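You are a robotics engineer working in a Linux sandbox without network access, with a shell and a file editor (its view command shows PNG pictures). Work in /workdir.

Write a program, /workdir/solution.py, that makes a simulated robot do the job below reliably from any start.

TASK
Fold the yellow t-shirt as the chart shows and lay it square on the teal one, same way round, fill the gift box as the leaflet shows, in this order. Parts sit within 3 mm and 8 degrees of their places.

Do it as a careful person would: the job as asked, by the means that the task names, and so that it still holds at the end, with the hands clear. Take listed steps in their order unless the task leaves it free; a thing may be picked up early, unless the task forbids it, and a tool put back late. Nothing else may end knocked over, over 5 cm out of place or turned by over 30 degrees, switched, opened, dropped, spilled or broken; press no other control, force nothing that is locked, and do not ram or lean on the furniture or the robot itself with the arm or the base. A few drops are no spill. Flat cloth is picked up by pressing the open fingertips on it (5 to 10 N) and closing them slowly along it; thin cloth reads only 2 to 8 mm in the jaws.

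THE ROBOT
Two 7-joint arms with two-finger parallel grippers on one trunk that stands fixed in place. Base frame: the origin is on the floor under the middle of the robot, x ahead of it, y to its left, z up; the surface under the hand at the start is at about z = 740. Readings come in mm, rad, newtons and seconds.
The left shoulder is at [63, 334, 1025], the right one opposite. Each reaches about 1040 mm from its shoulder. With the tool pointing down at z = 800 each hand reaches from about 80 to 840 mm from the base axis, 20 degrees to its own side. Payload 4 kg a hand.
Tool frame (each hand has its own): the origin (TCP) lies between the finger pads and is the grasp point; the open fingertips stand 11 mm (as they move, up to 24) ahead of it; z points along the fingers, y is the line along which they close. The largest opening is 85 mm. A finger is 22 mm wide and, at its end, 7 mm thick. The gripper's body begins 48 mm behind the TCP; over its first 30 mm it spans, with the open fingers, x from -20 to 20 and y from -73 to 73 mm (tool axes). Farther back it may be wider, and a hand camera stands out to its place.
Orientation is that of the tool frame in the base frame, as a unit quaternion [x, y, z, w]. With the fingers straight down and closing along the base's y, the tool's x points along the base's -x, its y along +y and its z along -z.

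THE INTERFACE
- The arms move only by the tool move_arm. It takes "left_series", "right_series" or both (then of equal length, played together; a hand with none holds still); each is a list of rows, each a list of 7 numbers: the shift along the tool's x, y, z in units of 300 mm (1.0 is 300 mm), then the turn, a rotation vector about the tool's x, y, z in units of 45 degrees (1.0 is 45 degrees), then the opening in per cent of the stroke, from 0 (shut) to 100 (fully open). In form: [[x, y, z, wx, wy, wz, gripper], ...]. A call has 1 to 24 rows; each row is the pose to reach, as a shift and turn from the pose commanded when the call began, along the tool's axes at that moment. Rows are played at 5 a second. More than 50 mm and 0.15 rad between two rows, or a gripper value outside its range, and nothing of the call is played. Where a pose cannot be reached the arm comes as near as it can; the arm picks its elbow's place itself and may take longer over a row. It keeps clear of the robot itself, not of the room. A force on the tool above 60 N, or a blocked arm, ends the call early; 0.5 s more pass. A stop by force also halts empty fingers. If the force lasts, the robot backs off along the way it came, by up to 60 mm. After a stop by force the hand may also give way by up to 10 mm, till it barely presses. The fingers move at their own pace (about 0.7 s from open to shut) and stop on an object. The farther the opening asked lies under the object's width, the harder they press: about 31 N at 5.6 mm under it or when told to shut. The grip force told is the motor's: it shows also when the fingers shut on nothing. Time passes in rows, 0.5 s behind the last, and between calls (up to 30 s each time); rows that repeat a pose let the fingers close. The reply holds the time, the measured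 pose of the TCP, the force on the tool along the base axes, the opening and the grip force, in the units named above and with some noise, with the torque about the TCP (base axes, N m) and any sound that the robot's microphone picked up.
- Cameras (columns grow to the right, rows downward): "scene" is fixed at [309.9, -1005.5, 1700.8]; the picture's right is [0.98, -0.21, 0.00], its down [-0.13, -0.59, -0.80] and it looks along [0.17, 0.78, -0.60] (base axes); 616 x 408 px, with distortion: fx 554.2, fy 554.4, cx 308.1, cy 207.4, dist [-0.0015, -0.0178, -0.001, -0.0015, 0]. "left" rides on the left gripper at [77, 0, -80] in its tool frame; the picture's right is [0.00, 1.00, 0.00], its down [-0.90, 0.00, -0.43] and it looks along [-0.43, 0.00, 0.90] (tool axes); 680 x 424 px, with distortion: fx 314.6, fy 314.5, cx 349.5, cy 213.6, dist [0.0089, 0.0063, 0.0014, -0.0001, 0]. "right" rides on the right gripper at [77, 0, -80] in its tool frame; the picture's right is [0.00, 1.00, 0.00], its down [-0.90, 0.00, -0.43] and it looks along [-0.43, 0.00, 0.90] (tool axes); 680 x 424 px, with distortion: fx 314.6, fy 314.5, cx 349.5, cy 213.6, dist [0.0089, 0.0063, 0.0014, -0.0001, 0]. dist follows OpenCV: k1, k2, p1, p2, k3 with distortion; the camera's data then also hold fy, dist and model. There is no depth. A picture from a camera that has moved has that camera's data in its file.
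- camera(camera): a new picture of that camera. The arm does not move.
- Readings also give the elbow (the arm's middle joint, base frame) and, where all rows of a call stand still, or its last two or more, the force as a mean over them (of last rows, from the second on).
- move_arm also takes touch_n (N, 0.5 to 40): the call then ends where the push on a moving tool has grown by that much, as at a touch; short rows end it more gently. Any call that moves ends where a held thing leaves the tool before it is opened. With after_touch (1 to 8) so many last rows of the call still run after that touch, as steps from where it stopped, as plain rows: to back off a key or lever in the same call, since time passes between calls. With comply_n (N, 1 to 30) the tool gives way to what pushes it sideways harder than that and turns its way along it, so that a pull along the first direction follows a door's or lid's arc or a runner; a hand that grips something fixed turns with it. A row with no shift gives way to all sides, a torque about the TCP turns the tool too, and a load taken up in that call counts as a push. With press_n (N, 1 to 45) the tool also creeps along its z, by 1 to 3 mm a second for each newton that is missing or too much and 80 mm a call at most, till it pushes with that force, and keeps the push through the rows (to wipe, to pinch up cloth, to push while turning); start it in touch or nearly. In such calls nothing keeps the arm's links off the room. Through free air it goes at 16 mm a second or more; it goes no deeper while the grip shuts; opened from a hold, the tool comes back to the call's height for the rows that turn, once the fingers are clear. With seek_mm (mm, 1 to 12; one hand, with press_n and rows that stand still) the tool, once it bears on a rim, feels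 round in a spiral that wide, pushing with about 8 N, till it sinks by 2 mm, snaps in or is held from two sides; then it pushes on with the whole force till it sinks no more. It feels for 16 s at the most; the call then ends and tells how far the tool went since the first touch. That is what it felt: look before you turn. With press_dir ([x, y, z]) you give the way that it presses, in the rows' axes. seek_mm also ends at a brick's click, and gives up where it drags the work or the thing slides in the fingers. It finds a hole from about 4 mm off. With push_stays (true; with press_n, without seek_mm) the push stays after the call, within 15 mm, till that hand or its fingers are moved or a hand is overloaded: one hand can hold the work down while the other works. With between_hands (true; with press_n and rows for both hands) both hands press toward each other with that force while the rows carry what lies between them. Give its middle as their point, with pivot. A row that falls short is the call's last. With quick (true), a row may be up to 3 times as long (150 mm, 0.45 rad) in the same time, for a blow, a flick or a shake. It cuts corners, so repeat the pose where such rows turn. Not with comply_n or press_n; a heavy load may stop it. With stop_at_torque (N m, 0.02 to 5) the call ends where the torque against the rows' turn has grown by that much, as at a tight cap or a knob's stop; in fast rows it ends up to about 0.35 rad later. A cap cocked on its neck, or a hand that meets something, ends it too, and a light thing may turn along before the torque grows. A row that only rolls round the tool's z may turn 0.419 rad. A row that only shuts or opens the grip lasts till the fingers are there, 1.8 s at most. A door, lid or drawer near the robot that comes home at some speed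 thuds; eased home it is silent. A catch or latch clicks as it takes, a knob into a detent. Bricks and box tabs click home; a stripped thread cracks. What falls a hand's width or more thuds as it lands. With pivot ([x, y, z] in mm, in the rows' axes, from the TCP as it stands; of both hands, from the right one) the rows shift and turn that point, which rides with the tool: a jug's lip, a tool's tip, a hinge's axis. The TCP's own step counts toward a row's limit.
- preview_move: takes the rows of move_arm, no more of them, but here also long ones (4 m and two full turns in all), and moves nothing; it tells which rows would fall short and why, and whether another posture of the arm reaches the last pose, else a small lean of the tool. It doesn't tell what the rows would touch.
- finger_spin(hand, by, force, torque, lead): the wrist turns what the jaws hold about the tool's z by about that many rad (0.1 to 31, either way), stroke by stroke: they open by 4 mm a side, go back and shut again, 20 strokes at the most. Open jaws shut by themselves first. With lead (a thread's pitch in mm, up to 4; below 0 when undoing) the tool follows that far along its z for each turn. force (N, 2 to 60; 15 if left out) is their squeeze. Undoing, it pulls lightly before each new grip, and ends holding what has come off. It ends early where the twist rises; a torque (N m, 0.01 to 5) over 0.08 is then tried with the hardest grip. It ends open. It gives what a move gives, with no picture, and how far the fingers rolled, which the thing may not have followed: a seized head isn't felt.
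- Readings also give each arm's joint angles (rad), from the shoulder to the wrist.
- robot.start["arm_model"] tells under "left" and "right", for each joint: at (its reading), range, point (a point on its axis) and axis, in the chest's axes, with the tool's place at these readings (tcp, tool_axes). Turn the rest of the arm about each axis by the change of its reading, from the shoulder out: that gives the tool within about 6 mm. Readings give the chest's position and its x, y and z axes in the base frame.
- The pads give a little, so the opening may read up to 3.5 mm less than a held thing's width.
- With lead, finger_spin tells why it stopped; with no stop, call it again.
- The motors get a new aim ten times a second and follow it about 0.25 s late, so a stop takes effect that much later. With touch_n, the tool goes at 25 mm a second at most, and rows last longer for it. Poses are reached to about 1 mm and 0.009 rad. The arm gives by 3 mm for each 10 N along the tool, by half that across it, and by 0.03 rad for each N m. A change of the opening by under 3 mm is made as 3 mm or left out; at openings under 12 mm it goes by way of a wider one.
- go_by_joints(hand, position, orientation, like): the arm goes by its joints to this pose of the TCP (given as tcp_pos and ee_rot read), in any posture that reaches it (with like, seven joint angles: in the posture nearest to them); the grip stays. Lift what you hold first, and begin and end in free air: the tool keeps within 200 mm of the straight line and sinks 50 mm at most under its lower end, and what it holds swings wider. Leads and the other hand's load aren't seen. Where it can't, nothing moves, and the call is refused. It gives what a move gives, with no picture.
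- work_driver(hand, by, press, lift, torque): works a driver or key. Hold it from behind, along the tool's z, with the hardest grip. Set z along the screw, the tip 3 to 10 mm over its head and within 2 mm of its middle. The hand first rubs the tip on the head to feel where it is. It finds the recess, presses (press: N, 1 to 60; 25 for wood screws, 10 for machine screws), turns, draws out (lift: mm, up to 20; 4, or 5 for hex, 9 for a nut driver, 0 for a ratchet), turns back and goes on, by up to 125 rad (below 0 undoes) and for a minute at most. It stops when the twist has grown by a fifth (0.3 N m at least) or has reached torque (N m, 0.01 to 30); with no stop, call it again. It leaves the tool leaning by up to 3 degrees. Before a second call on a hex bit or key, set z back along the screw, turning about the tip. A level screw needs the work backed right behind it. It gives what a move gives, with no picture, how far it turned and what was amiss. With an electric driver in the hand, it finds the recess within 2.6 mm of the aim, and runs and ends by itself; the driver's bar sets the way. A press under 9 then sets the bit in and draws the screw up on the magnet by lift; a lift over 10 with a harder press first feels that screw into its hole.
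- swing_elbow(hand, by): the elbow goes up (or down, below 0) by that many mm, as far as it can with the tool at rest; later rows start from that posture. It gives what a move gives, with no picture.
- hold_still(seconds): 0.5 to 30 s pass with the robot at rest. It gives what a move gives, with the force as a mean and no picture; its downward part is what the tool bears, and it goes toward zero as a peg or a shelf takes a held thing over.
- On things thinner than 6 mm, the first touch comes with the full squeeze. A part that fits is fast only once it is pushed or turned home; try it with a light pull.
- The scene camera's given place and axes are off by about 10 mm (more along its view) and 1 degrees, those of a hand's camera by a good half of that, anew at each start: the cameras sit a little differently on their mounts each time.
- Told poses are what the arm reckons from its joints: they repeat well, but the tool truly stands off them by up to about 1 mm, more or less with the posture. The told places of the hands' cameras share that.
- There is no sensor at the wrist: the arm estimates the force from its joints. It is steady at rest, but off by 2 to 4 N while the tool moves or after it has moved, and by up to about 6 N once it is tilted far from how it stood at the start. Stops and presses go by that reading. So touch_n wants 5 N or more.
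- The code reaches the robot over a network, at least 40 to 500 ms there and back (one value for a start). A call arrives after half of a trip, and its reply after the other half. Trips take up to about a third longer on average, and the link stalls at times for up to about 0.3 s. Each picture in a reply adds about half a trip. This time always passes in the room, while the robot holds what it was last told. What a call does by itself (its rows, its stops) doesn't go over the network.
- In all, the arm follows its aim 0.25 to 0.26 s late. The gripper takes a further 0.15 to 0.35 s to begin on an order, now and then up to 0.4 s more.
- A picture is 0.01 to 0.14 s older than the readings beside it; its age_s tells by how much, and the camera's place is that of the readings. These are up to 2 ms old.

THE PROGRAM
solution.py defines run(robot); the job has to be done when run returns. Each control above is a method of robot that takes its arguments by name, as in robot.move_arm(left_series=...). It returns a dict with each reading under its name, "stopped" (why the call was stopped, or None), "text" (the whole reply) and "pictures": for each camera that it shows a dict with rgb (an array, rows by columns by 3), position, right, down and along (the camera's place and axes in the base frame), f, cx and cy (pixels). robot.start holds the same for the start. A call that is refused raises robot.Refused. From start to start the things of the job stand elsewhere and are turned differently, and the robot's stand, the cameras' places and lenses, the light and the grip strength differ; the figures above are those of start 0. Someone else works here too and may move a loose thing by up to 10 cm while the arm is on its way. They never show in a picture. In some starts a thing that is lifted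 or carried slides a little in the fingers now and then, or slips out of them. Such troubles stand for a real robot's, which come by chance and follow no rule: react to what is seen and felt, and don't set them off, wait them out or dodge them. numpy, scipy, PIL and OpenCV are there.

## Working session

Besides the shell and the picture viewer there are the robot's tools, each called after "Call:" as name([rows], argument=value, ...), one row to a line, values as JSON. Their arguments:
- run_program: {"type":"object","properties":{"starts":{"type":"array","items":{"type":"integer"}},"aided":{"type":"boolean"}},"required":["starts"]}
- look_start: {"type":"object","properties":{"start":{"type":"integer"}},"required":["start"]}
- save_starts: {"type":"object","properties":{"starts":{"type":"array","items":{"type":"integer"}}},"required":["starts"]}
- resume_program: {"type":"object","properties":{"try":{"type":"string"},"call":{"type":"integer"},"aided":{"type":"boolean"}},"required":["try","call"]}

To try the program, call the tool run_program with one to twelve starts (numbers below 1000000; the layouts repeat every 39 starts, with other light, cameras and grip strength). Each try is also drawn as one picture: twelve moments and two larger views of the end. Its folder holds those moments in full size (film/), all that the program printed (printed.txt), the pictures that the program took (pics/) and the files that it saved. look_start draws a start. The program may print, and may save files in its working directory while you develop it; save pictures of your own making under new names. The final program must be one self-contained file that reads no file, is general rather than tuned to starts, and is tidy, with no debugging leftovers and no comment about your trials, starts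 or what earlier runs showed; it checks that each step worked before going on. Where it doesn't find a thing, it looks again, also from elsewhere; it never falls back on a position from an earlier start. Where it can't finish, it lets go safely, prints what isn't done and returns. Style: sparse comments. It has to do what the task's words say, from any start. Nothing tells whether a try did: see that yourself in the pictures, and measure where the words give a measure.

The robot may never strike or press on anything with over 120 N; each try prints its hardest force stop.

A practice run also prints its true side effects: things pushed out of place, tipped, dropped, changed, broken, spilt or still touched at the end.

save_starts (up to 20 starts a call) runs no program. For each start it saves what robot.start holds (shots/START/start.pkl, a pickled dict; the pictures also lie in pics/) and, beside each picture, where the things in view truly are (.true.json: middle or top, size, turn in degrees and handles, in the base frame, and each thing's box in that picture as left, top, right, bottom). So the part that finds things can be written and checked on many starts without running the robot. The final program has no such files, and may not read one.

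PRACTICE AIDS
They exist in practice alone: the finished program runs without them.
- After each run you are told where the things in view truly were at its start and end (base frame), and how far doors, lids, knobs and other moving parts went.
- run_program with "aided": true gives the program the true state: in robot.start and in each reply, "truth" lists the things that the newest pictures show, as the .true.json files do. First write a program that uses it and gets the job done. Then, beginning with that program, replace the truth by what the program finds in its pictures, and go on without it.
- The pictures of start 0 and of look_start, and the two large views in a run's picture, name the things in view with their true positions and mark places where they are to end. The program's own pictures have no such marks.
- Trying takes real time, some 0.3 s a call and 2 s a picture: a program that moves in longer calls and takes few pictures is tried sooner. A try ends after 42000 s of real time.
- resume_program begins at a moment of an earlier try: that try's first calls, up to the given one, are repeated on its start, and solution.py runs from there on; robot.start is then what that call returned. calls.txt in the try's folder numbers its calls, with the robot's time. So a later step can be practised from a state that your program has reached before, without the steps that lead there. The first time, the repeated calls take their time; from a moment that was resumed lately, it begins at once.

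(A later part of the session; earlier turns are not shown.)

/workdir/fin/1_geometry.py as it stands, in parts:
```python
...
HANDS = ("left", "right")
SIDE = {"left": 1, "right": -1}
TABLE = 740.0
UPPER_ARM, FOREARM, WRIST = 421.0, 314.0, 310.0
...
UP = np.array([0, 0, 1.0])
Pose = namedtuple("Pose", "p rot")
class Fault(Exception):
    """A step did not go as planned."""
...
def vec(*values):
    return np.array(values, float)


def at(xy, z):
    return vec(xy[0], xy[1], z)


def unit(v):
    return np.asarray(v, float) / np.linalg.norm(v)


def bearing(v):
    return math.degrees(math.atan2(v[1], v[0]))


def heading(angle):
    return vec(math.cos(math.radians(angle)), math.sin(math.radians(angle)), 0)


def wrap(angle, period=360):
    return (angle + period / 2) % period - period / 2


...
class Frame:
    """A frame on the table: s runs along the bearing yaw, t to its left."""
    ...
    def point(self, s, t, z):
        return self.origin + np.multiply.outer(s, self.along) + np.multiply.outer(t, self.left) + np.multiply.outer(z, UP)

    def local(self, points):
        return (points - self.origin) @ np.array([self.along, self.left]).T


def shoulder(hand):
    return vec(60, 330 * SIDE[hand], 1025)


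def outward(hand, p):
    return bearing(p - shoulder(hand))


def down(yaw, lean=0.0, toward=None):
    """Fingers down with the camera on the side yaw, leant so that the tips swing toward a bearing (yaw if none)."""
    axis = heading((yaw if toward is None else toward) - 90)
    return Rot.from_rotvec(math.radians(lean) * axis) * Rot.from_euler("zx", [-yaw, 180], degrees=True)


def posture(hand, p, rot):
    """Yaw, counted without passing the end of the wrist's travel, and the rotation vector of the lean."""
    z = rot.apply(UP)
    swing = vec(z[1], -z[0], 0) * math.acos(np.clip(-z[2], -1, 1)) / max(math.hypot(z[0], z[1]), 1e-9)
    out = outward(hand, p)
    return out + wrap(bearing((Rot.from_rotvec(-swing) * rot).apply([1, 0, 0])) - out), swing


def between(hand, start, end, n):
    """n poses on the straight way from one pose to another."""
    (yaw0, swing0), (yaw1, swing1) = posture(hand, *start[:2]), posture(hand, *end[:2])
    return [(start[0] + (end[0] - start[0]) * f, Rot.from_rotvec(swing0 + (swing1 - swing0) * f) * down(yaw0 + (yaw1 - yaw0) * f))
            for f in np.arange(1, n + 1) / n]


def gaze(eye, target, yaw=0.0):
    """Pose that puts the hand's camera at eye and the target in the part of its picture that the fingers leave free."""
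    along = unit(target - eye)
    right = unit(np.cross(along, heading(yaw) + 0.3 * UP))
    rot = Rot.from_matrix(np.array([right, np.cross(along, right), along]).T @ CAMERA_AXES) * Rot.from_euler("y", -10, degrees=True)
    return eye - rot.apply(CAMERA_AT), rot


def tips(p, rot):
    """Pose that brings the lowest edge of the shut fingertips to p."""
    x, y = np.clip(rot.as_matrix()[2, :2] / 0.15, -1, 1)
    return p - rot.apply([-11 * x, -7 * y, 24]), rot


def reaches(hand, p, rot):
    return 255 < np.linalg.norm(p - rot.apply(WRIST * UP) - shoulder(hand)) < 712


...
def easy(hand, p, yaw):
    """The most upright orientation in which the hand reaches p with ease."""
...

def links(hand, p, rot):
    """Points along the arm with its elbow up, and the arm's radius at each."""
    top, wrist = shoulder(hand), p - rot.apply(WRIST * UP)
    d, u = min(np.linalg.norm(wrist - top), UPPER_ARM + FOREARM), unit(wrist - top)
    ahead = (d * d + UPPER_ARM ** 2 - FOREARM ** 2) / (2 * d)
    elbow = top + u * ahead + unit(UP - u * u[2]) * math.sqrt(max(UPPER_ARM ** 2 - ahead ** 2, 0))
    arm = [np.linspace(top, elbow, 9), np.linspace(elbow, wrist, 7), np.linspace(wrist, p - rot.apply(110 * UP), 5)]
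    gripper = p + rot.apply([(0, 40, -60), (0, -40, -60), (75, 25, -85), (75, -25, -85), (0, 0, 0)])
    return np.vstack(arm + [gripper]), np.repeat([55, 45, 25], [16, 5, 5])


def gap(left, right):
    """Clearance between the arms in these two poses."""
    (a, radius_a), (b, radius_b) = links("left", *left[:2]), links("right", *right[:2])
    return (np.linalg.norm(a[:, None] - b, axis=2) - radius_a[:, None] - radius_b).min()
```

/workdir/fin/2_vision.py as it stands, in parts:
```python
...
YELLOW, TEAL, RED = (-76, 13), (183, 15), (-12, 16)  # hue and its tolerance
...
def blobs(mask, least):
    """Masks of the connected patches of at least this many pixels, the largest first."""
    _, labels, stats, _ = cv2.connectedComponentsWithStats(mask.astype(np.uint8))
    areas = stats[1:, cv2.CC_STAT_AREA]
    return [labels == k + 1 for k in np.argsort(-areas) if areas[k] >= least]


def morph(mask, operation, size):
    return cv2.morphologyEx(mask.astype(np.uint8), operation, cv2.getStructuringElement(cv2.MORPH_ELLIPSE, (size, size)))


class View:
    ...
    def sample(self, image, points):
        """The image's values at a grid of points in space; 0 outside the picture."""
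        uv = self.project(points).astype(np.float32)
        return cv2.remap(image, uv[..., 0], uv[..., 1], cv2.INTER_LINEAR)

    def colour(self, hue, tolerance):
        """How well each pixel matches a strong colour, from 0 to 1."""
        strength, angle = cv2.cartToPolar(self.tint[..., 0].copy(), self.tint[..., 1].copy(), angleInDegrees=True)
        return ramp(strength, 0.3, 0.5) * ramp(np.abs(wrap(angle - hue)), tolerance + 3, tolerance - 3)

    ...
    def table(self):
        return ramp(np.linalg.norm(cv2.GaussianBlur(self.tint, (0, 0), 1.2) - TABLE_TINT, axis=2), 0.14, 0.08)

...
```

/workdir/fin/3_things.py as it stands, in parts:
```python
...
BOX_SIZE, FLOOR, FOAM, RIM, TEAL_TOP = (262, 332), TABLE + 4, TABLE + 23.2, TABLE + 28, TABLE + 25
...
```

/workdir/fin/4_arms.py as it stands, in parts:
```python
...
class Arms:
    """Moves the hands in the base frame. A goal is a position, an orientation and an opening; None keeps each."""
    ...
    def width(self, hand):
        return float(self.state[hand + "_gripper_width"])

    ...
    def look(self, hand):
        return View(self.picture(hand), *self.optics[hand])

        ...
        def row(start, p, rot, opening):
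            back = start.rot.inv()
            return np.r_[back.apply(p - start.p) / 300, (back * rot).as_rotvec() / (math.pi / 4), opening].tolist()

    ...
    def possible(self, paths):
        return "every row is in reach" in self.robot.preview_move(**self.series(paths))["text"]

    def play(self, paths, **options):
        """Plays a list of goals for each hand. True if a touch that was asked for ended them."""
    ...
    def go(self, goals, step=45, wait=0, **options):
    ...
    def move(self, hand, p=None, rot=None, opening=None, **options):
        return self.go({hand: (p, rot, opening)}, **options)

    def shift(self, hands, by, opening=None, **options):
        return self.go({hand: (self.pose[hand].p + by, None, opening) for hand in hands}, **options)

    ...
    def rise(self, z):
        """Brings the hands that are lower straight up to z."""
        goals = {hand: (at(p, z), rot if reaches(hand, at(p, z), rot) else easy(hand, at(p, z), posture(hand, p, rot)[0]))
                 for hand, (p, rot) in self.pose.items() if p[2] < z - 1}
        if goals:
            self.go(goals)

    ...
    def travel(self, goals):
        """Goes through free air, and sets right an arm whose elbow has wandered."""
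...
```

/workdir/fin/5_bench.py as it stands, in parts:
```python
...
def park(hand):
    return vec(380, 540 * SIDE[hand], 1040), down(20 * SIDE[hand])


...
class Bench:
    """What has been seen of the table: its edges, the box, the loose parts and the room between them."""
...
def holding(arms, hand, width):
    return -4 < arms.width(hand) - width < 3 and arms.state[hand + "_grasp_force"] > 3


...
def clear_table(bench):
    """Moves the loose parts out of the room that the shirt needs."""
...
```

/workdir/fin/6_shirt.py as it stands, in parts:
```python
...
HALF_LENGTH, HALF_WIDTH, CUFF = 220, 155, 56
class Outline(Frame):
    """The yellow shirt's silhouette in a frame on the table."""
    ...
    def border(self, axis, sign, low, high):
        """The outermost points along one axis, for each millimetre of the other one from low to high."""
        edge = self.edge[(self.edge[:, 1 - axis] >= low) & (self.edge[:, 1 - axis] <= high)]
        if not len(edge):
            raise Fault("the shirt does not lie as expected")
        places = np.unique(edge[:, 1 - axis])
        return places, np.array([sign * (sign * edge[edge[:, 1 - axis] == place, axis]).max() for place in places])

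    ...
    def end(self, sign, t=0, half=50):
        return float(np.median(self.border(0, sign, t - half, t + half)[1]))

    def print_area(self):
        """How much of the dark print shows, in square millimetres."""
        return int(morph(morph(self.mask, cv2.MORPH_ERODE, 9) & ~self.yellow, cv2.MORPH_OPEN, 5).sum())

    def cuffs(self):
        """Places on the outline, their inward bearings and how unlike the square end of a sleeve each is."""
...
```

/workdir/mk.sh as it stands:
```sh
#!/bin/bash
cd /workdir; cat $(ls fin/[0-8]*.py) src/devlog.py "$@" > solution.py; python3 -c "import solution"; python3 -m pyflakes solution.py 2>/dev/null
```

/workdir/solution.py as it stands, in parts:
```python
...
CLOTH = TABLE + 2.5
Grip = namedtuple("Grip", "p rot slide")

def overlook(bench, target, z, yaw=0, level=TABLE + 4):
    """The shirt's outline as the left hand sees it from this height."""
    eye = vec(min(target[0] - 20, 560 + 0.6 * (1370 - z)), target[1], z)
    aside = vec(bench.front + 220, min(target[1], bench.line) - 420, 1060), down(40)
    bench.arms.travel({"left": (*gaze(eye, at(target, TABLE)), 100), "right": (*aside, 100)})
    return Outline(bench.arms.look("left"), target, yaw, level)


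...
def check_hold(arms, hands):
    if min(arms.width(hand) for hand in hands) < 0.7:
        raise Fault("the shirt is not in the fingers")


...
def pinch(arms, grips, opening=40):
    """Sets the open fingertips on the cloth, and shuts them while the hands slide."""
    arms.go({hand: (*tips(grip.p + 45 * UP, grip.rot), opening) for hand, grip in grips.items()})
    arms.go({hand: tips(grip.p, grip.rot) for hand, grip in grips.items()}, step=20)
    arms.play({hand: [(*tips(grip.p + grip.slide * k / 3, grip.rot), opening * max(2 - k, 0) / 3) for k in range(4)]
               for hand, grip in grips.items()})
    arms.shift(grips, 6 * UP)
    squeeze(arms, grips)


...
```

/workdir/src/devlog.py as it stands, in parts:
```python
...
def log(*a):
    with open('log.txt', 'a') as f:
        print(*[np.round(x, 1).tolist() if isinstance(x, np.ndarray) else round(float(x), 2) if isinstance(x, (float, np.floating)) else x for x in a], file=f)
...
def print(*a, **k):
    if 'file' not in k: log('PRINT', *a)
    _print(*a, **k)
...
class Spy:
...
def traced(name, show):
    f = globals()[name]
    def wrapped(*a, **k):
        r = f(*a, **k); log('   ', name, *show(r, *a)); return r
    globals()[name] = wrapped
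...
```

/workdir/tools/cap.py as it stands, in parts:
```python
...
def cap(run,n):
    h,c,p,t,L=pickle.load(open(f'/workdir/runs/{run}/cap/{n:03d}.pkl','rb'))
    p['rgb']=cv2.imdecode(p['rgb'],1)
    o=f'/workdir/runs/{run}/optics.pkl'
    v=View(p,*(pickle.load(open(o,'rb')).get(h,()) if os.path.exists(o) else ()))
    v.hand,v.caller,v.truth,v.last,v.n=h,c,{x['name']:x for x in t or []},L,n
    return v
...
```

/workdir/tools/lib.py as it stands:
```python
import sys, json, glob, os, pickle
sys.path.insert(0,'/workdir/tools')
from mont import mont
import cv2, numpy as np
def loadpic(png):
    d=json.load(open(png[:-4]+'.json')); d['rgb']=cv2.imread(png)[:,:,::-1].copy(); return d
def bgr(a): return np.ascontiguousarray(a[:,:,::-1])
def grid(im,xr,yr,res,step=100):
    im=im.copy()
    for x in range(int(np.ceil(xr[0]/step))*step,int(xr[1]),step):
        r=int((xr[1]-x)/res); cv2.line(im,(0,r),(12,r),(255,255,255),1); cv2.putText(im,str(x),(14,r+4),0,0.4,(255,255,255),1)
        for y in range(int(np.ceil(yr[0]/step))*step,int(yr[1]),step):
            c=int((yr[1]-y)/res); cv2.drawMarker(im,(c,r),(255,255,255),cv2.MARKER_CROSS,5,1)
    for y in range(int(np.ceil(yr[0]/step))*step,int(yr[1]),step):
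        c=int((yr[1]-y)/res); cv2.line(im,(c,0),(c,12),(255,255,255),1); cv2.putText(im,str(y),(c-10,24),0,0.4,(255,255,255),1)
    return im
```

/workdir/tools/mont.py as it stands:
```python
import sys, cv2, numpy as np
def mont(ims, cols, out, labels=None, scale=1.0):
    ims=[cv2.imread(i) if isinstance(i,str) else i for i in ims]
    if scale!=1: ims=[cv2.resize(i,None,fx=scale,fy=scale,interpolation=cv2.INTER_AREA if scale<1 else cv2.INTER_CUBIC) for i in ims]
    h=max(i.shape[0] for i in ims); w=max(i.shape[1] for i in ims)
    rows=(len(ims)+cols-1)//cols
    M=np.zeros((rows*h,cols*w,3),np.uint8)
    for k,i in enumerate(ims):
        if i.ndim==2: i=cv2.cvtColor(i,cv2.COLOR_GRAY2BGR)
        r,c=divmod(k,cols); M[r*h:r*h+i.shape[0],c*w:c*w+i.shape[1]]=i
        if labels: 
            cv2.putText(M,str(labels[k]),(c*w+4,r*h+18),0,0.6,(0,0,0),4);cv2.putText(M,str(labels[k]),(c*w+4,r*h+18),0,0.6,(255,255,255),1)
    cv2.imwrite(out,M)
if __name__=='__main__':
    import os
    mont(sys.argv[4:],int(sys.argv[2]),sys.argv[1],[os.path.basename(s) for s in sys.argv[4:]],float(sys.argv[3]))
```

```bash
cd /workdir; cat > fin/7_unfold.py <<'EOF'


# Handling cloth

CLOTH = TABLE + 2.5
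Grip = namedtuple("Grip", "p rot slide")
Plan = namedtuple("Plan", "cost grip path")


def overlook(bench, target, z=1370, yaw=0, level=TABLE + 4):
    """The shirt's outline as the left hand sees it from this height."""
    eye = vec(min(target[0] - 20, 560 + 0.6 * (1370 - z)), target[1], z)
    aside = vec(bench.front + 220, min(target[1], bench.line) - 400, 1040), down(40)
    bench.arms.travel({"left": (*gaze(eye, at(target, TABLE)), 100), "right": (*aside, 100)})
    return Outline(bench.arms.look("left"), target, yaw, level)


def stances(hand, points, closing):
    """Orientations with a level closing line in which the hand reaches the points, each with a cost."""
    out = outward(hand, np.mean(points, 0))
    for skew in range(-165, 181, 15):
        yaw = closing + 90 + skew
        if abs(wrap(yaw - out)) <= 115:
            leans = [lean for lean in range(-24, 56, 4) if all(reaches(hand, *tips(p, down(yaw, lean))) for p in points)]
            for lean in leans:
                if (lean - min(leans, key=abs)) % 12 == 0:
                    yield abs(wrap(skew, 180)) + 0.4 * abs(lean) + 0.1 * abs(wrap(yaw - out)), down(yaw, lean)


def choose(arms, options):
    """The cheapest plans, one for each hand, that are in reach and keep the arms apart."""
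    def way(hand, plan):
        p, rot, _ = plan.grip
        return between(hand, arms.pose[hand], tips(p + 45 * UP, rot), 8) + [tips(p, rot)] + plan.path[1::2]

    ranked = {hand: [(plan, way(hand, plan)) for plan in sorted(plans, key=lambda plan: plan.cost)[:24]] for hand, plans in options.items()}
    previews = 0
    for chosen in sorted(itertools.product(*ranked.values()), key=lambda chosen: sum(plan.cost for plan, _ in chosen)):
        plans, ways = (dict(zip(options, column)) for column in zip(*chosen))
        if all(gap(*poses) > 35 for poses in zip(*(ways.get(hand, itertools.repeat(arms.pose[hand])) for hand in HANDS))):
            if arms.possible({hand: [(*pose, 40) for pose in poses] for hand, poses in ways.items()}):
                return plans
            previews += 1
            if previews == 25:
                break
    raise Fault("the shirt cannot be reached where it lies")


def closing_line(rot, inward):
    line = unit(at(rot.apply([0, 1, 0]), 0))
    return line if line @ inward > 0 else -line


def corner_grip(shirt, k, rot, z=CLOTH):
    """A grip on a far corner, with the outer finger just off the cloth."""
    side = shirt.side(k, shirt.end(1) - 30)
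    tip = shirt.point(shirt.end(1, side - 25 * k, 12), side, z)
    back, across = -shirt.along, -k * shirt.left
    line = closing_line(rot, back + across)
    share = (line @ back) ** 2 - (line @ across) ** 2
    return Grip(tip + 13 * line + 19 * abs(share) * (across if share > 0 else back), rot, 15 * line)


def fingertips(arms, hand):
    p, rot = arms.pose[hand]
    return p - tips(np.zeros(3), rot)[0]


def check_hold(arms, hands):
    if min(arms.width(hand) for hand in hands) < 0.7:
        raise Fault("the shirt is not in the fingers")


def squeeze(arms, hands):
    weak = [hand for hand in hands if arms.state[hand + "_grasp_force"] < 12]
    if weak:
        arms.play({hand: [(*arms.pose[hand], opening) for opening in (4, 0)] for hand in weak})
    check_hold(arms, hands)


def pinch(arms, plans, opening=40):
    """Sets the open fingertips on the cloth, and shuts them while the hands slide."""
    grips = {hand: plan.grip for hand, plan in plans.items()}
    arms.go({hand: (*tips(grip.p + 45 * UP, grip.rot), opening) for hand, grip in grips.items()})
    arms.go({hand: tips(grip.p, grip.rot) for hand, grip in grips.items()}, step=20)
    if any(grip.slide.any() for grip in grips.values()):
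        arms.play({hand: [(*tips(grip.p + grip.slide * k / 3, grip.rot), opening * max(2 - k, 0) / 3) for k in range(4)]
                   for hand, grip in grips.items()})
    else:
        arms.grip(grips, 0)
    arms.shift(grips, 6 * UP)
    squeeze(arms, grips)


def carrying(x, y, z, half, yaws):
    """Poses with the fingertips at x and z, either side of y."""
    places = {hand: vec(x, y + SIDE[hand] * half, z) for hand in yaws}
    rots = {hand: easy(hand, p + 24 * UP, yaws[hand]) for hand, p in places.items()}
    return {hand: (p - rots[hand].apply(24 * UP), rots[hand]) for hand, p in places.items()}


def carry(arms, goals, **options):
    arms.go(goals, **options)
    check_hold(arms, goals)


def leave(arms, hands, sweep, opening=40):
    """Lets go and sweeps the open fingers over the edge, which lays it flat."""
    arms.grip(hands, opening)
    arms.shift(hands, sweep, step=20)
    arms.rise(max(arms.pose[hand].p[2] for hand in hands) + 70)


# Spreading the shirt out

HANG = vec(575, 290, 1450)


def hang_by_cuff(arms, p, inward):
    p = at(p + 6 * heading(inward), CLOTH)
    plans = choose(arms, {"left": [Plan(cost, Grip(p, rot, np.zeros(3)), []) for cost, rot in stances("left", [p], inward + 90)]})
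    pinch(arms, plans)
    yaw = posture("left", *arms.pose["left"])[0]
    carry(arms, {"left": (at(p, 1000), easy("left", at(p, 1000), yaw))})
    carry(arms, {"left": (HANG - vec(35, 0, 0), down(20, 60, 5)), "right": side_view(100)}, wait=10)


def side_view(toward):
    return at(HANG - 210 * heading(toward), 965), down(toward, 90)


def lowest_tip(arms, toward):
    """The tip, of those that hang lowest, that points most toward this bearing. It is carved out of three silhouettes."""
    cells = np.stack(np.meshgrid(np.arange(-90, 91, 3) + HANG[0], np.arange(-90, 91, 3) + HANG[1], np.arange(960, 1300, 3), indexing="ij"), -1)
    cloth = np.linalg.norm((cells - HANG)[..., :2], axis=-1) < 90
    for angle in (100, 72, 45):
        arms.move("right", *side_view(angle), wait=1)
        view = arms.look("right")
        silhouettes = blobs(morph(view.colour(*YELLOW) > 0.5, cv2.MORPH_CLOSE, 5), 500)
        if not silhouettes:
            raise Fault("the hanging shirt was not seen")
        cloth &= view.sample(silhouettes[0].astype(np.float32), cells.reshape(len(cells), -1, 3)).reshape(cloth.shape) > 0.5
    levels = np.flatnonzero(cloth.sum((0, 1)) > 8)
    if len(levels) < 9:
        raise Fault("the lowest tip of the shirt was not seen")
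    section = cells[:, :, levels[8]][cloth[:, :, levels[8]]]
    lead = section @ heading(toward)
    return section[lead > lead.max() - 18].mean(0)


def lay_by_cuffs(bench, tip):
    arms, yaws = bench.arms, {"left": -90, "right": 90}
    arms.move("right", tip - vec(0, 90, -12), down(90, 82), 70)
    arms.move("right", tip, step=35, wait=1)
    arms.grip(["right"], 0)
    squeeze(arms, ["right"])
    carry(arms, {"left": (vec(600, bench.line + 130, 1280), down(-90, 30, -20)), "right": (vec(600, bench.line - 150, 1080), down(90, 50, 70))})
    for x, z, wait in ((520, 1076, 2), (490, 996, 0), (220, 806, 0), (120, 766, 0)):
        carry(arms, carrying(bench.front + x, bench.line, z, 200, yaws), step=40, wait=wait)
    leave(arms, HANDS, np.zeros(3), 50)


def lay_by_hem(bench, body):
    arms = bench.arms
    plans = choose(arms, {hand: [Plan(cost, corner_grip(body, k, rot), [])
                                 for cost, rot in stances(hand, [corner_grip(body, k, down(0)).p], body.yaw + 30 * k)]
                          for hand, k in SIDE.items()})
    pinch(arms, plans)
    half = np.linalg.norm(fingertips(arms, "left") - fingertips(arms, "right")) / 2 + 1
    yaws = {hand: posture(hand, *arms.pose[hand])[0] - body.yaw for hand in HANDS}
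    for x, z, wait in ((290, 980, 0), (50, 1185, 4), (505, 762, 0)):
        carry(arms, carrying(bench.front + x, bench.line, z, half, yaws), step=40, wait=wait)
    leave(arms, HANDS, vec(35, 0, -8))
EOF
cat > fin/8_fold.py <<'EOF'


# Folding

def arc(grip, end, rot, n, rise):
    """Poses along the arc that turns the gripped edge over, flattened by rise so that the crease stays down."""
    start, turn = grip.p + grip.slide, (rot * grip.rot.inv()).as_rotvec()
    way, height = at(end - start, 0), end[2] - start[2]
    size = (way @ way + height ** 2) / (2 * np.linalg.norm(way))
    poses = []
    for f in np.arange(1, n + 1) / n:
        angle = f * (math.pi - math.asin(height / size))
        z = max(size * math.sin(angle) * (1 - (1 - rise) * math.sin(math.pi * f)), 6)
        poses.append(tips(start + unit(way) * size * (1 - math.cos(angle)) + z * UP, Rot.from_rotvec(f * turn) * grip.rot))
    return poses


def follow(arms, plans):
    arms.play({hand: [(*pose, 0) for pose in plan.path] for hand, plan in plans.items()})
    check_hold(arms, plans)


def crease(view, shirt, k, low, high):
    """How far out from the middle the crease on one side lies, or None where it is hidden."""
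    s, t = np.mgrid[low:high:2, 40:160]
    grid = shirt.point(s, k * t, TABLE + 10)
    yellow, bare = (view.sample(image, grid) > 0.5 for image in (view.colour(*YELLOW), view.table()))
    edges = [t[0, last] for row, beyond in zip(yellow, bare) if row.any()
             for last in [np.flatnonzero(row)[-1]] if beyond[last + 3:last + 9].sum() > 3]
    return float(np.median(edges)) if len(edges) > 5 else None


def fold_side(bench, shirt, k):
    arms, inward, hem = bench.arms, -k * shirt.left, shirt.end(1)
    aims = {"left": (83, hem - 60, hem - 8), "right": (86, -160, -60)}
    sleeve = k * np.percentile(k * shirt.border(1, k, -135, -75)[1], 40)

    def plan(hand, cost, rot):
        line = closing_line(rot, inward)
        if hand == "left":
            grip, slack, last = corner_grip(shirt, k, rot), 0, rot
        else:
            grip = Grip(shirt.point(-105, sleeve - 14 * k, CLOTH), rot, 15 * line * (line @ inward))
            slack, last = 70 - 50 * (line @ inward) ** 2, rot if k > 0 else down(posture(hand, grip.p, rot)[0], 38, shirt.yaw + 90)
        s, t = shirt.local(grip.p + grip.slide)
        flap = max(abs(t) - aims[hand][0] - slack, 22)
        return Plan(cost, grip, arc(grip, shirt.point(s, k * (aims[hand][0] - flap), TABLE + 28), last, 12, 0.8))

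    ends = {"left": (hem - 20, HALF_WIDTH * k), "right": (-105, sleeve)}
    plans = choose(arms, {hand: [plan(hand, *stance) for stance in stances(hand, [shirt.point(s, t, CLOTH), shirt.point(s, 0, TABLE + 50)], shirt.yaw + 90)]
                          for hand, (s, t) in ends.items()})
    pinch(arms, plans)
    follow(arms, plans)
    for _ in range(3):
        seen = {hand: crease(arms.look(hand), shirt, k, *aims[hand][1:]) for hand in HANDS}
        errors = {hand: t - aims[hand][0] for hand, t in seen.items() if t and abs(t - aims[hand][0]) > 2}
        if not errors:
            break
        carry(arms, {hand: (arms.pose[hand].p + inward * np.clip(1.8 * error, -20, 50),) for hand, error in errors.items()}, step=15, wait=1)
    leave(arms, HANDS, 40 * inward - 8 * UP, 30)


def fold_hem(bench, shirt):
    arms, back, middle = bench.arms, -shirt.along, shirt.edge[:, 0].min() + 222

    def plan(k, cost, rot):
        grip = corner_grip(shirt, k, rot)
        s, t = shirt.local(grip.p + grip.slide)
        flap = s - middle - 18 - 20 * (closing_line(rot, back) @ shirt.left) ** 2
        return Plan(cost, grip, arc(grip, shirt.point(middle - flap, t, TABLE + 50), down(posture("left", grip.p, rot)[0]), 16, 0.75))

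    plans = choose(arms, {hand: [plan(k, *stance) for stance in stances(hand, [corner_grip(shirt, k, down(0)).p], shirt.yaw + 15 * k)]
                          for hand, k in SIDE.items()})
    pinch(arms, plans)
    follow(arms, plans)
    leave(arms, HANDS, 45 * back - 6 * UP)


def turn_over(bench, packet, teal, hands):
    """Lifts the packet by its fold, and lays it face up on the teal shirt from the far edge toward the robot."""
    arms, back, fold = bench.arms, -packet.along, packet.end(1)
    length = fold - packet.edge[:, 0].min()

    def grip(hand, rot):
        if len(hands) == 2:
            return corner_grip(packet, SIDE[hand], rot, TABLE + 8)
        t = (packet.side(1, fold - 40) + packet.side(-1, fold - 40)) / 2
        return Grip(packet.point(packet.end(1, t, 10) - 10, t, TABLE + 8), rot, 17 * closing_line(rot, back))

    def plan(hand, cost, rot):
        taken = grip(hand, rot)
        return Plan(cost, taken, [tips(taken.p + taken.slide + f * (130 * UP + 50 * back), rot) for f in (0.25, 0.5, 0.75, 1)])

    plans = choose(arms, {hand: [plan(hand, *stance) for stance in stances(hand, [grip(hand, down(0)).p], packet.yaw)] for hand in hands})
    pinch(arms, plans, 50)
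    follow(arms, plans)
    places = [fingertips(arms, hand) for hand in hands]
    half, middle = np.linalg.norm(places[0] - places[-1]) / 2 + len(hands) - 1, np.mean(places, 0)
    yaws = {hand: posture(hand, *arms.pose[hand])[0] - packet.yaw for hand in hands}
    near = teal.origin[0] - 111
    carry(arms, carrying(middle[0] - 40, middle[1], TABLE + 330, half, yaws), step=35)
    for x, z, wait in ((100, length + 70, 0), (232, length + 5, 3), (35, 30, 0)):
        carry(arms, carrying(near + x, teal.origin[1], TEAL_TOP + z, half, yaws), step=25 if z == 30 else 45, wait=wait)
    leave(arms, hands, -45 * teal.along)
EOF
cat > src/d24.py <<'EOF'


def corners():
    t = TRUTH['yellow t-shirt']
    return np.array(t['own_corners'] + [t['neck']]), t['top_z'], t['lies_open']
traced('crease', lambda r, *a: (r,))
traced('lowest_tip', lambda r, *a: (r, *corners()))
traced('choose', lambda r, *a: [(h, round(p.cost), np.round(posture(h, p.grip.p, p.grip.rot)[0]), round(math.degrees(np.linalg.norm(posture(h, p.grip.p, p.grip.rot)[1])))) for h, p in r.items()])
def profile(o):
    log('   sides', [[round(o.side(k, s)) for k in (1, -1)] for s in (-170, -100, -30, 100, 180) if s < o.end(1)], 'ends', o.edge[:, 0].min(), o.end(1), *corners())

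def run(robot):
    arms = Arms(Spy(robot))
    bench = Bench(arms)
    pickle.dump(arms.optics, open('optics.pkl', 'wb'))
    clear_table(bench)
    log('front', bench.front, 'end', bench.end, 'line', bench.line, 'box', bench.box.origin)
    place = vec(bench.front + 310, bench.line, TABLE)
    o = overlook(bench, place)
    o = overlook(bench, o.middle, 1080)
    misfit, p, inward = o.cuffs()[0]
    log('cuff', misfit, p, inward)
    hang_by_cuff(arms, p, inward)
    tip = lowest_tip(arms, -40)
    lay_by_cuffs(bench, tip)
    body = overlook(bench, place).body(); log('laid', *corners())
    lay_by_hem(bench, body)
    body = overlook(bench, place).body(); log('FLAT', body.origin, body.yaw, body.print_area(), int(body.mask.sum())); profile(body)
    for k in (1, -1):
        fold_side(bench, body, k)
        body = overlook(bench, body.origin, 1370, body.yaw, TABLE + 8); profile(body)
    fold_hem(bench, body)
    o = overlook(bench, body.point(-110, 0, 0), 1150, body.yaw)
    packet = Outline(o.view, body.origin, body.yaw, TABLE + 14); profile(packet)
    teal = Frame(bench.box.point(-3, 55, 0), bench.box.yaw)
    two = bench.box.origin[0] > 700
    if not two: arms.travel({'left': park('left')})
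    turn_over(bench, packet, teal, HANDS if two else ('right',))
    c = teal.origin
    arms.go({'left': gaze(vec(c[0] - 130, c[1] + 330, 1000), at(c, 770), -90) + (100,), 'right': gaze(vec(c[0] - 40, c[1], 1130), at(c, 770)) + (100,)})
    arms.look('left'); arms.look('right'); log('END', teal.origin, TRUTH['yellow t-shirt'])
EOF
./mk.sh src/d24.py
```

```text
(no output)
```

```bash
cd /workdir; cat > tools/mock.py <<'EOF'
exec(open('/workdir/tools/cap.py').read().split("import os\nif __name__")[0])
class Mock:
    class Refused(Exception): pass
    def __init__(s):
        s.start=pickle.load(open('/workdir/shots/0/start.pkl','rb')); s.st=dict(s.start); s.pic=None; s.quiet=False
    def rows(s,k):
        out={}
        for h in HANDS:
            if h+'_series' in k:
                p,r=s.arms.pose[h]; out[h]=[(p+r.apply(np.array(x[:3])*300), r*Rot.from_rotvec(np.array(x[3:6])*math.pi/4)) for x in k[h+'_series']]
                assert len(out[h])<=24
        return out
    def preview_move(s,**k):
        ok=all(240<np.linalg.norm(p-r.apply(WRIST*UP)-shoulder(h))<733 for h,path in s.rows(k).items() for p,r in path)
        return {'text':'every row is in reach' if ok else 'no'}
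    def move_arm(s,**k):
        R=s.rows(k); name='<'.join(f.name for f in __import__('traceback').extract_stack()[::-1] if f.name not in('move_arm','play','go','move','shift','<module>'))
        for h,path in R.items():
            last=s.arms.pose[h]
            for p,r in path:
                if np.linalg.norm(p-last[0])>50 or (last[1].inv()*r).magnitude()>0.15: print('  LONG ROW',name,h,np.linalg.norm(p-last[0]),(last[1].inv()*r).magnitude())
                d=np.linalg.norm(p-r.apply(WRIST*UP)-shoulder(h))
                if not 250<d<728: print('  REACH',name,h,p,round(d))
                last=(p,r)
            s.st[h+'_tcp_pos']=last[0]; s.st[h+'_ee_rot']=last[1].as_quat(); s.st[h+'_gripper_width']=3; s.st[h+'_grasp_force']=30; s.st[h+'_joint angles']=[0]*7
        n=len(next(iter(R.values())))
        g=min(gap(*[R[h][i] if h in R else s.arms.pose[h] for h in HANDS]) for i in range(n))
        if g<30: print('  GAP',name,round(g))
        if not s.quiet: print(name,n,[(h[0],R[h][-1][0].round().tolist(),round(posture(h,*R[h][-1])[0]),round(math.degrees(np.linalg.norm(posture(h,*R[h][-1])[1])))) for h in R],'gap',round(g))
        s.st.update(stopped=None,text=''); return dict(s.st)
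    def camera(s,camera): return {'pictures':{camera:s.pic}}
def world(bx,by,quiet=False):
    m=Mock(); m.quiet=quiet; arms=Arms(m); m.arms=arms
    b=Bench.__new__(Bench); b.arms=arms; b.box=Frame((bx,by),0); b.front=bx-470; b.end=by+730; b.line=float(np.clip(250,by+371,b.end-250))
    arms.pose={h:Pose(*b_[:2]) for h,b_ in {'left':gaze(vec(560,b.line,1370),vec(600,b.line,740)),'right':(vec(b.front+220,b.line-400,1040),down(40))}.items()}
    return m,arms,b
def moved(pic,by):
    p=dict(pic); p['position']=np.array(p['position'])+by; return p
def raw(run,n):
    p=pickle.load(open(f'/workdir/runs/{run}/cap/{n:03d}.pkl','rb'))[2]; p['rgb']=cv2.imdecode(p['rgb'],1); return p
EOF
cat > tools/t12.py <<'EOF'
exec(open('/workdir/tools/mock.py').read())
fix=(np.array([-1.32664165e-02,4.75141239e-05,-3.09301954e-03,-4.48864015e-01,6.18914775e+00,6.24494699e+00]),)
for bx,by,quiet in ((720,-230,False),(670,-380,True),(670,-30,True),(770,-80,True),(770,-280,True)):
    print('=====',bx,by)
    m,arms,b=world(bx,by,quiet); place=vec(b.front+290,b.line,740)
    def see(pic,at0,**k):
        m.pic=moved(pic,at(place-at0,0)); return overlook(b,place,**k)
    try:
        o=see(raw('023_start16',35),vec(570,333,0),z=1080); _,p,inw=o.cuffs()[0]
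        hang_by_cuff(arms,p,inw)
        for a in (100,72,45): arms.move('right',*side_view(a))
        lay_by_cuffs(b,vec(580,280,1030))
        body=see(raw('023_start16',64),vec(490,289,0)).body(); lay_by_hem(b,body)
        body=see(loadpic('data/017/060_left.png'),vec(540,240,0)).body()
        for k in (1,-1):
            fold_side(b,body,k); see(loadpic('data/017/060_left.png'),vec(540,240,0))
        o=see(loadpic('data/017/110_left.png'),vec(540,240,0)); fold_hem(b,Outline(o.view,body.origin,body.yaw))
        for hands in (HANDS,('right',)):
            o=see(loadpic('data/017/133_left.png'),vec(540,240,0))
            if len(hands)==1: arms.travel({'left':park('left')})
            turn_over(b,Outline(o.view,body.origin,body.yaw),Frame((bx-3,by+55),0),hands)
    except Fault as f: print('FAULT',f, [x.name for x in __import__('traceback').extract_tb(f.__traceback__)])
EOF
time python3 tools/t12.py 2>&1 | cut -c1-200
```

```text
===== 720 -230
travel<overlook<see 8 [('l', [474.0, 250.0, 979.0], 0, 19), ('r', [470.0, -150.0, 1040.0], 40, 0)] gap 246
pinch<hang_by_cuff 4 [('l', [450.0, 299.0, 812.0], -15, 0)] gap 277
pinch<hang_by_cuff 3 [('l', [450.0, 299.0, 766.0], -15, 0)] gap 307
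grip<pinch<hang_by_cuff 1 [('l', [450.0, 299.0, 766.0], -15, 0)] gap 310
pinch<hang_by_cuff 1 [('l', [450.0, 299.0, 772.0], -15, 0)] gap 309
carry<hang_by_cuff 6 [('l', [450.0, 299.0, 1000.0], -15, 0)] gap 291
carry<hang_by_cuff 24 [('l', [540.0, 290.0, 1450.0], 20, 60), ('r', [611.0, 83.0, 965.0], 100, 90)] gap 272
 1 [('r', [611.0, 83.0, 965.0], 100, 90)] gap 459
 4 [('r', [510.0, 90.0, 965.0], 72, 90)] gap 409
 4 [('r', [427.0, 142.0, 965.0], 45, 90)] gap 284
lay_by_cuffs 7 [('r', [580.0, 190.0, 1042.0], 90, 82)] gap 301
lay_by_cuffs 4 [('r', [580.0, 280.0, 1030.0], 90, 82)] gap 295
grip<lay_by_cuffs 1 [('r', [580.0, 280.0, 1030.0], 90, 82)] gap 295
carry<lay_by_cuffs 14 [('l', [600.0, 380.0, 1280.0], -90, 30), ('r', [600.0, 100.0, 1080.0], 90, 50)] gap 228
carry<lay_by_cuffs 9 [('l', [761.0, 449.0, 1098.0], -90, 22), ('r', [758.0, 43.0, 1095.0], 90, 36)] gap 211
carry<lay_by_cuffs 3 [('l', [736.0, 449.0, 1020.0], -90, 10), ('r', [731.0, 45.0, 1018.0], 90, 24)] gap 220
carry<lay_by_cuffs 9 [('l', [470.0, 450.0, 830.0], -90, 0), ('r', [470.0, 50.0, 830.0], 90, 0)] gap 200
carry<lay_by_cuffs 3 [('l', [370.0, 450.0, 790.0], -90, 0), ('r', [370.0, 50.0, 790.0], 90, 0)] gap 200
grip<leave<lay_by_cuffs 1 [('l', [370.0, 450.0, 790.0], -90, 0), ('r', [370.0, 50.0, 790.0], 90, 0)] gap 200
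leave<lay_by_cuffs 1 [('l', [370.0, 450.0, 790.0], -90, 0), ('r', [370.0, 50.0, 790.0], 90, 0)] gap 200
rise<leave<lay_by_cuffs 2 [('l', [370.0, 450.0, 860.0], -90, 0), ('r', [370.0, 50.0, 860.0], 90, 0)] gap 200
travel<overlook<see 13 [('l', [471.0, 250.0, 1270.0], 0, 17), ('r', [470.0, -150.0, 1040.0], 40, 0)] gap 196
pinch<lay_by_hem 12 [('l', [640.0, 403.0, 812.0], -62, 0), ('r', [640.0, 114.0, 812.0], 58, 4)] gap 90
pinch<lay_by_hem 3 [('l', [640.0, 403.0, 766.0], -62, 0), ('r', [640.0, 114.0, 767.0], 58, 4)] gap 90
pinch<lay_by_hem 4 [('l', [627.0, 396.0, 766.0], -62, 0), ('r', [627.0, 122.0, 767.0], 58, 4)] gap 75
pinch<lay_by_hem 1 [('l', [627.0, 396.0, 772.0], -62, 0), ('r', [627.0, 122.0, 773.0], 58, 4)] gap 75
carry<lay_by_hem 7 [('l', [540.0, 390.0, 1004.0], -60, 0), ('r', [539.0, 110.0, 1004.0], 60, 2)] gap 75
carry<lay_by_hem 12 [('l', [300.0, 390.0, 1209.0], -60, 0), ('r', [299.0, 108.0, 1209.0], 60, 6)] gap 78
carry<lay_by_hem 16 [('l', [755.0, 390.0, 786.0], -60, 0), ('r', [747.0, 106.0, 784.0], 60, 22)] gap 86
grip<leave<lay_by_hem 1 [('l', [755.0, 390.0, 786.0], -60, 0), ('r', [747.0, 106.0, 784.0], 60, 22)] gap 103
  REACH leave<lay_by_hem left [790.  389.5 778. ] 735
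  REACH leave<lay_by_hem right [782.4 105.7 776.3] 729
leave<lay_by_hem 2 [('l', [790.0, 390.0, 778.0], -60, 0), ('r', [782.0, 106.0, 776.0], 60, 22)] gap 103
rise<leave<lay_by_hem 2 [('l', [790.0, 390.0, 848.0], -60, 6), ('r', [782.0, 106.0, 848.0], 60, 28)] gap 105
travel<overlook<see 14 [('l', [471.0, 250.0, 1270.0], 0, 17), ('r', [470.0, -150.0, 1040.0], 40, 0)] gap 116
pinch<fold_side 14 [('l', [761.0, 395.0, 814.0], 3, 16), ('r', [442.0, 436.0, 812.0], 48, 48)] gap 48
pinch<fold_side 3 [('l', [761.0, 395.0, 769.0], 3, 16), ('r', [442.0, 436.0, 767.0], 48, 48)] gap 52
pinch<fold_side 4 [('l', [761.0, 380.0, 769.0], 3, 16), ('r', [450.0, 429.0, 767.0], 48, 48)] gap 62
pinch<fold_side 1 [('l', [761.0, 380.0, 775.0], 3, 16), ('r', [450.0, 429.0, 773.0], 48, 48)] gap 65
follow<fold_side 12 [('l', [766.0, 288.0, 794.0], 3, 16), ('r', [458.0, 247.0, 792.0], 48, 48)] gap 57
grip<leave<fold_side 1 [('l', [766.0, 288.0, 794.0], 3, 16), ('r', [458.0, 247.0, 792.0], 48, 48)] gap 172
leave<fold_side 3 [('l', [768.0, 248.0, 786.0], 3, 16), ('r', [460.0, 207.0, 784.0], 48, 48)] gap 180
rise<leave<fold_side 2 [('l', [768.0, 248.0, 856.0], 3, 16), ('r', [460.0, 207.0, 856.0], 48, 48)] gap 182
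travel<overlook<see 13 [('l', [471.0, 250.0, 1270.0], 0, 17), ('r', [470.0, -150.0, 1040.0], 40, 0)] gap 151
pinch<fold_side 13 [('l', [776.0, 111.0, 813.0], 3, 12), ('r', [473.0, 56.0, 813.0], 3, 12)] gap 54
pinch<fold_side 3 [('l', [776.0, 111.0, 768.0], 3, 12), ('r', [473.0, 56.0, 768.0], 3, 12)] gap 57
pinch<fold_side 4 [('l', [775.0, 126.0, 768.0], 3, 12), ('r', [472.0, 71.0, 768.0], 3, 12)] gap 64
pinch<fold_side 1 [('l', [775.0, 126.0, 774.0], 3, 12), ('r', [472.0, 71.0, 774.0], 3, 12)] gap 62
follow<fold_side 12 [('l', [771.0, 211.0, 794.0], 3, 12), ('r', [460.0, 202.0, 791.0], 3, 38)] gap 67
grip<leave<fold_side 1 [('l', [771.0, 211.0, 794.0], 3, 12), ('r', [460.0, 202.0, 791.0], 3, 38)] gap 147
leave<fold_side 3 [('l', [769.0, 251.0, 786.0], 3, 12), ('r', [459.0, 242.0, 783.0], 3, 38)] gap 147
rise<leave<fold_side 2 [('l', [769.0, 251.0, 856.0], 3, 12), ('r', [459.0, 242.0, 856.0], 3, 38)] gap 146
travel<overlook<see 13 [('l', [471.0, 250.0, 1270.0], 0, 17), ('r', [470.0, -150.0, 1040.0], 40, 0)] gap 114
travel<overlook<see 2 [('l', [471.0, 250.0, 1270.0], 0, 17), ('r', [470.0, -150.0, 1040.0], 40, 0)] gap 281
pinch<fold_hem 13 [('l', [768.0, 336.0, 812.0], 93, 0), ('r', [778.0, 154.0, 814.0], 48, 32)] gap 81
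pinch<fold_hem 3 [('l', [768.0, 336.0, 766.0], 93, 0), ('r', [778.0, 154.0, 769.0], 48, 32)] gap 81
pinch<fold_hem 4 [('l', [753.0, 336.0, 766.0], 93, 0), ('r', [767.0, 165.0, 769.0], 48, 32)] gap 71
pinch<fold_hem 1 [('l', [753.0, 336.0, 772.0], 93, 0), ('r', [767.0, 165.0, 775.0], 48, 32)] gap 71
follow<fold_hem 16 [('l', [381.0, 318.0, 814.0], 93, 0), ('r', [390.0, 149.0, 814.0], 48, 0)] gap 38
grip<leave<fold_hem 1 [('l', [381.0, 318.0, 814.0], 93, 0), ('r', [390.0, 149.0, 814.0], 48, 0)] gap 38
leave<fold_hem 3 [('l', [336.0, 316.0, 808.0], 93, 0), ('r', [345.0, 147.0, 808.0], 48, 0)] gap 38
rise<leave<fold_hem 2 [('l', [336.0, 316.0, 878.0], 93, 0), ('r', [345.0, 147.0, 878.0], 48, 0)] gap 38
travel<overlook<see 13 [('l', [471.0, 250.0, 1270.0], 0, 17), ('r', [470.0, -150.0, 1040.0], 40, 0)] gap 62
pinch<turn_over 13 [('l', [555.0, 318.0, 819.0], 93, 12), ('r', [560.0, 161.0, 817.0], 93, 0)] gap 40
pinch<turn_over 3 [('l', [555.0, 318.0, 774.0], 93, 12), ('r', [560.0, 161.0, 772.0], 93, 0)] gap 40
pinch<turn_over 4 [('l', [540.0, 317.0, 774.0], 93, 12), ('r', [545.0, 160.0, 772.0], 93, 0)] gap 40
pinch<turn_over 1 [('l', [540.0, 317.0, 780.0], 93, 12), ('r', [545.0, 160.0, 778.0], 93, 0)] gap 40
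follow<turn_over 4 [('l', [490.0, 315.0, 904.0], 93, 12), ('r', [496.0, 158.0, 902.0], 93, 0)] gap 40
carry<turn_over 6 [('l', [453.0, 322.0, 1094.0], 90, 0), ('r', [452.0, 155.0, 1094.0], 90, 4)] gap 30
carry<turn_over 11 [('l', [696.0, -86.0, 1089.0], 90, 30), ('r', [702.0, -258.0, 1092.0], 90, 10)] gap 34
carry<turn_over 7 [('l', [823.0, -85.0, 1020.0], 90, 44), ('r', [828.0, -258.0, 1025.0], 90, 26)] gap 62
carry<turn_over 12 [('l', [640.0, -92.0, 819.0], 90, 4), ('r', [641.0, -258.0, 819.0], 90, 0)] gap 30
grip<leave<turn_over 1 [('l', [640.0, -92.0, 819.0], 90, 4), ('r', [641.0, -258.0, 819.0], 90, 0)] gap 30
leave<turn_over 3 [('l', [595.0, -92.0, 819.0], 90, 4), ('r', [596.0, -258.0, 819.0], 90, 0)] gap 30
rise<leave<turn_over 2 [('l', [595.0, -92.0, 889.0], 90, 4), ('r', [596.0, -258.0, 889.0], 90, 0)] gap 30
travel<overlook<see 13 [('l', [471.0, 250.0, 1270.0], 0, 17), ('r', [470.0, -150.0, 1040.0], 40, 0)] gap 52
travel 10 [('l', [380.0, 540.0, 1040.0], 20, 0)] gap 316
pinch<turn_over 11 [('r', [562.0, 246.0, 819.0], 93, 16)] gap 259
pinch<turn_over 3 [('r', [562.0, 246.0, 774.0], 93, 16)] gap 268
pinch<turn_over 4 [('r', [546.0, 245.0, 774.0], 93, 16)] gap 277
pinch<turn_over 1 [('r', [546.0, 245.0, 780.0], 93, 16)] gap 274
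follow<turn_over 4 [('r', [496.0, 243.0, 904.0], 93, 16)] gap 193
carry<turn_over 6 [('r', [452.0, 234.0, 1093.0], 90, 16)] gap 168
carry<turn_over 11 [('r', [701.0, -176.0, 1091.0], 90, 12)] gap 218
carry<turn_over 7 [('r', [827.0, -177.0, 1024.0], 90, 28)] gap 541
carry<turn_over 12 [('r', [641.0, -175.0, 819.0], 90, 0)] gap 535
grip<leave<turn_over 1 [('r', [641.0, -175.0, 819.0], 90, 0)] gap 535
leave<turn_over 3 [('r', [596.0, -175.0, 819.0], 90, 0)] gap 533
rise<leave<turn_over 2 [('r', [596.0, -175.0, 889.0], 90, 0)] gap 534
===== 670 -380
  REACH leave<lay_by_hem right [740.  -39.5 778. ] 742
  GAP carry<turn_over 27
===== 670 -30
  REACH leave<lay_by_hem right [732.5 195.3 775.9] 728
  GAP carry<turn_over 27
  GAP grip<leave<turn_over 27
  GAP leave<turn_over 27
  GAP rise<leave<turn_over 27
===== 770 -80
  REACH leave<lay_by_hem left [836.7 430.1 777.8] 742
  GAP carry<turn_over 27
  GAP grip<leave<turn_over 27
  GAP leave<turn_over 27
  GAP rise<leave<turn_over 27
===== 770 -280
  REACH leave<lay_by_hem left [836.7 339.5 777.8] 736
  GAP carry<turn_over 30
real	0m12.380s
user	0m11.933s
sys	0m0.808s
```

```bash
cd /workdir; python3 - <<'EOF'
def rep(f,a,b):
    s=open(f).read(); assert a in s,(f,a); open(f,'w').write(s.replace(a,b))
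rep('fin/1_geometry.py','''def links(hand, p, rot):''','''def eased(hand, p, rot):
    return p, rot if reaches(hand, p, rot) else easy(hand, p, posture(hand, p, rot)[0])


def links(hand, p, rot):''')
rep('fin/4_arms.py','''        goals = {hand: (at(p, z), rot if reaches(hand, at(p, z), rot) else easy(hand, at(p, z), posture(hand, p, rot)[0]))
                 for hand, (p, rot) in self.pose.items() if p[2] < z - 1}''','''        goals = {hand: eased(hand, at(p, z), rot) for hand, (p, rot) in self.pose.items() if p[2] < z - 1}''')
rep('fin/7_unfold.py','''    arms.shift(hands, sweep, step=20)''','''    arms.go({hand: eased(hand, arms.pose[hand].p + sweep, arms.pose[hand].rot) for hand in hands}, step=20)''')
rep('fin/7_unfold.py','''    rots = {hand: easy(hand, p + 24 * UP, yaws[hand]) for hand, p in places.items()}''','''    rots = {hand: Rot.from_euler("x", -6 * SIDE[hand], degrees=True) * easy(hand, p + 24 * UP, yaws[hand]) for hand, p in places.items()}''')
EOF
python3 tools/t12.py 2>&1 | grep "^  \|===\|FAULT\|Error\|carry<turn" | cut -c1-200; ./mk.sh src/d24.py
```

```text
===== 720 -230
carry<turn_over 6 [('l', [453.0, 324.0, 1094.0], 90, 6), ('r', [452.0, 153.0, 1094.0], 90, 9)] gap 42
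carry<turn_over 11 [('l', [696.0, -84.0, 1088.0], 91, 34), ('r', [702.0, -260.0, 1091.0], 89, 12)] gap 58
carry<turn_over 7 [('l', [823.0, -83.0, 1019.0], 92, 47), ('r', [828.0, -261.0, 1024.0], 89, 27)] gap 84
carry<turn_over 12 [('l', [640.0, -89.0, 819.0], 90, 9), ('r', [641.0, -260.0, 819.0], 90, 6)] gap 54
carry<turn_over 6 [('r', [452.0, 231.0, 1092.0], 90, 21)] gap 174
carry<turn_over 11 [('r', [701.0, -179.0, 1091.0], 89, 15)] gap 231
carry<turn_over 7 [('r', [827.0, -179.0, 1024.0], 89, 30)] gap 546
carry<turn_over 12 [('r', [641.0, -178.0, 819.0], 90, 6)] gap 542
===== 670 -380
===== 670 -30
===== 770 -80
===== 770 -280
```

```bash
cd /workdir; python3 - <<'EOF'
s=open('src/d24.py').read()
s=s.replace("    lay_by_cuffs(bench, tip)","    if np.linalg.norm(tip - corners()[0][2]) > 50:\n        log('TIP OVERRIDDEN'); tip = corners()[0][2] + vec(0, 0, 20)\n    lay_by_cuffs(bench, tip)")
open('src/d24.py','w').write(s)
EOF
./mk.sh src/d24.py; python3 - <<'EOF'
exec(open('/workdir/tools/mock.py').read())
m,arms,b=world(720,-230,True); m.pic=moved(raw('023_start16',44),vec(0,40,70))
t=time.time(); print(lowest_tip(arms,-40),time.time()-t)
EOF
```

```text
[ 572.8  320.1 1002. ] 0.15935444831848145
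```

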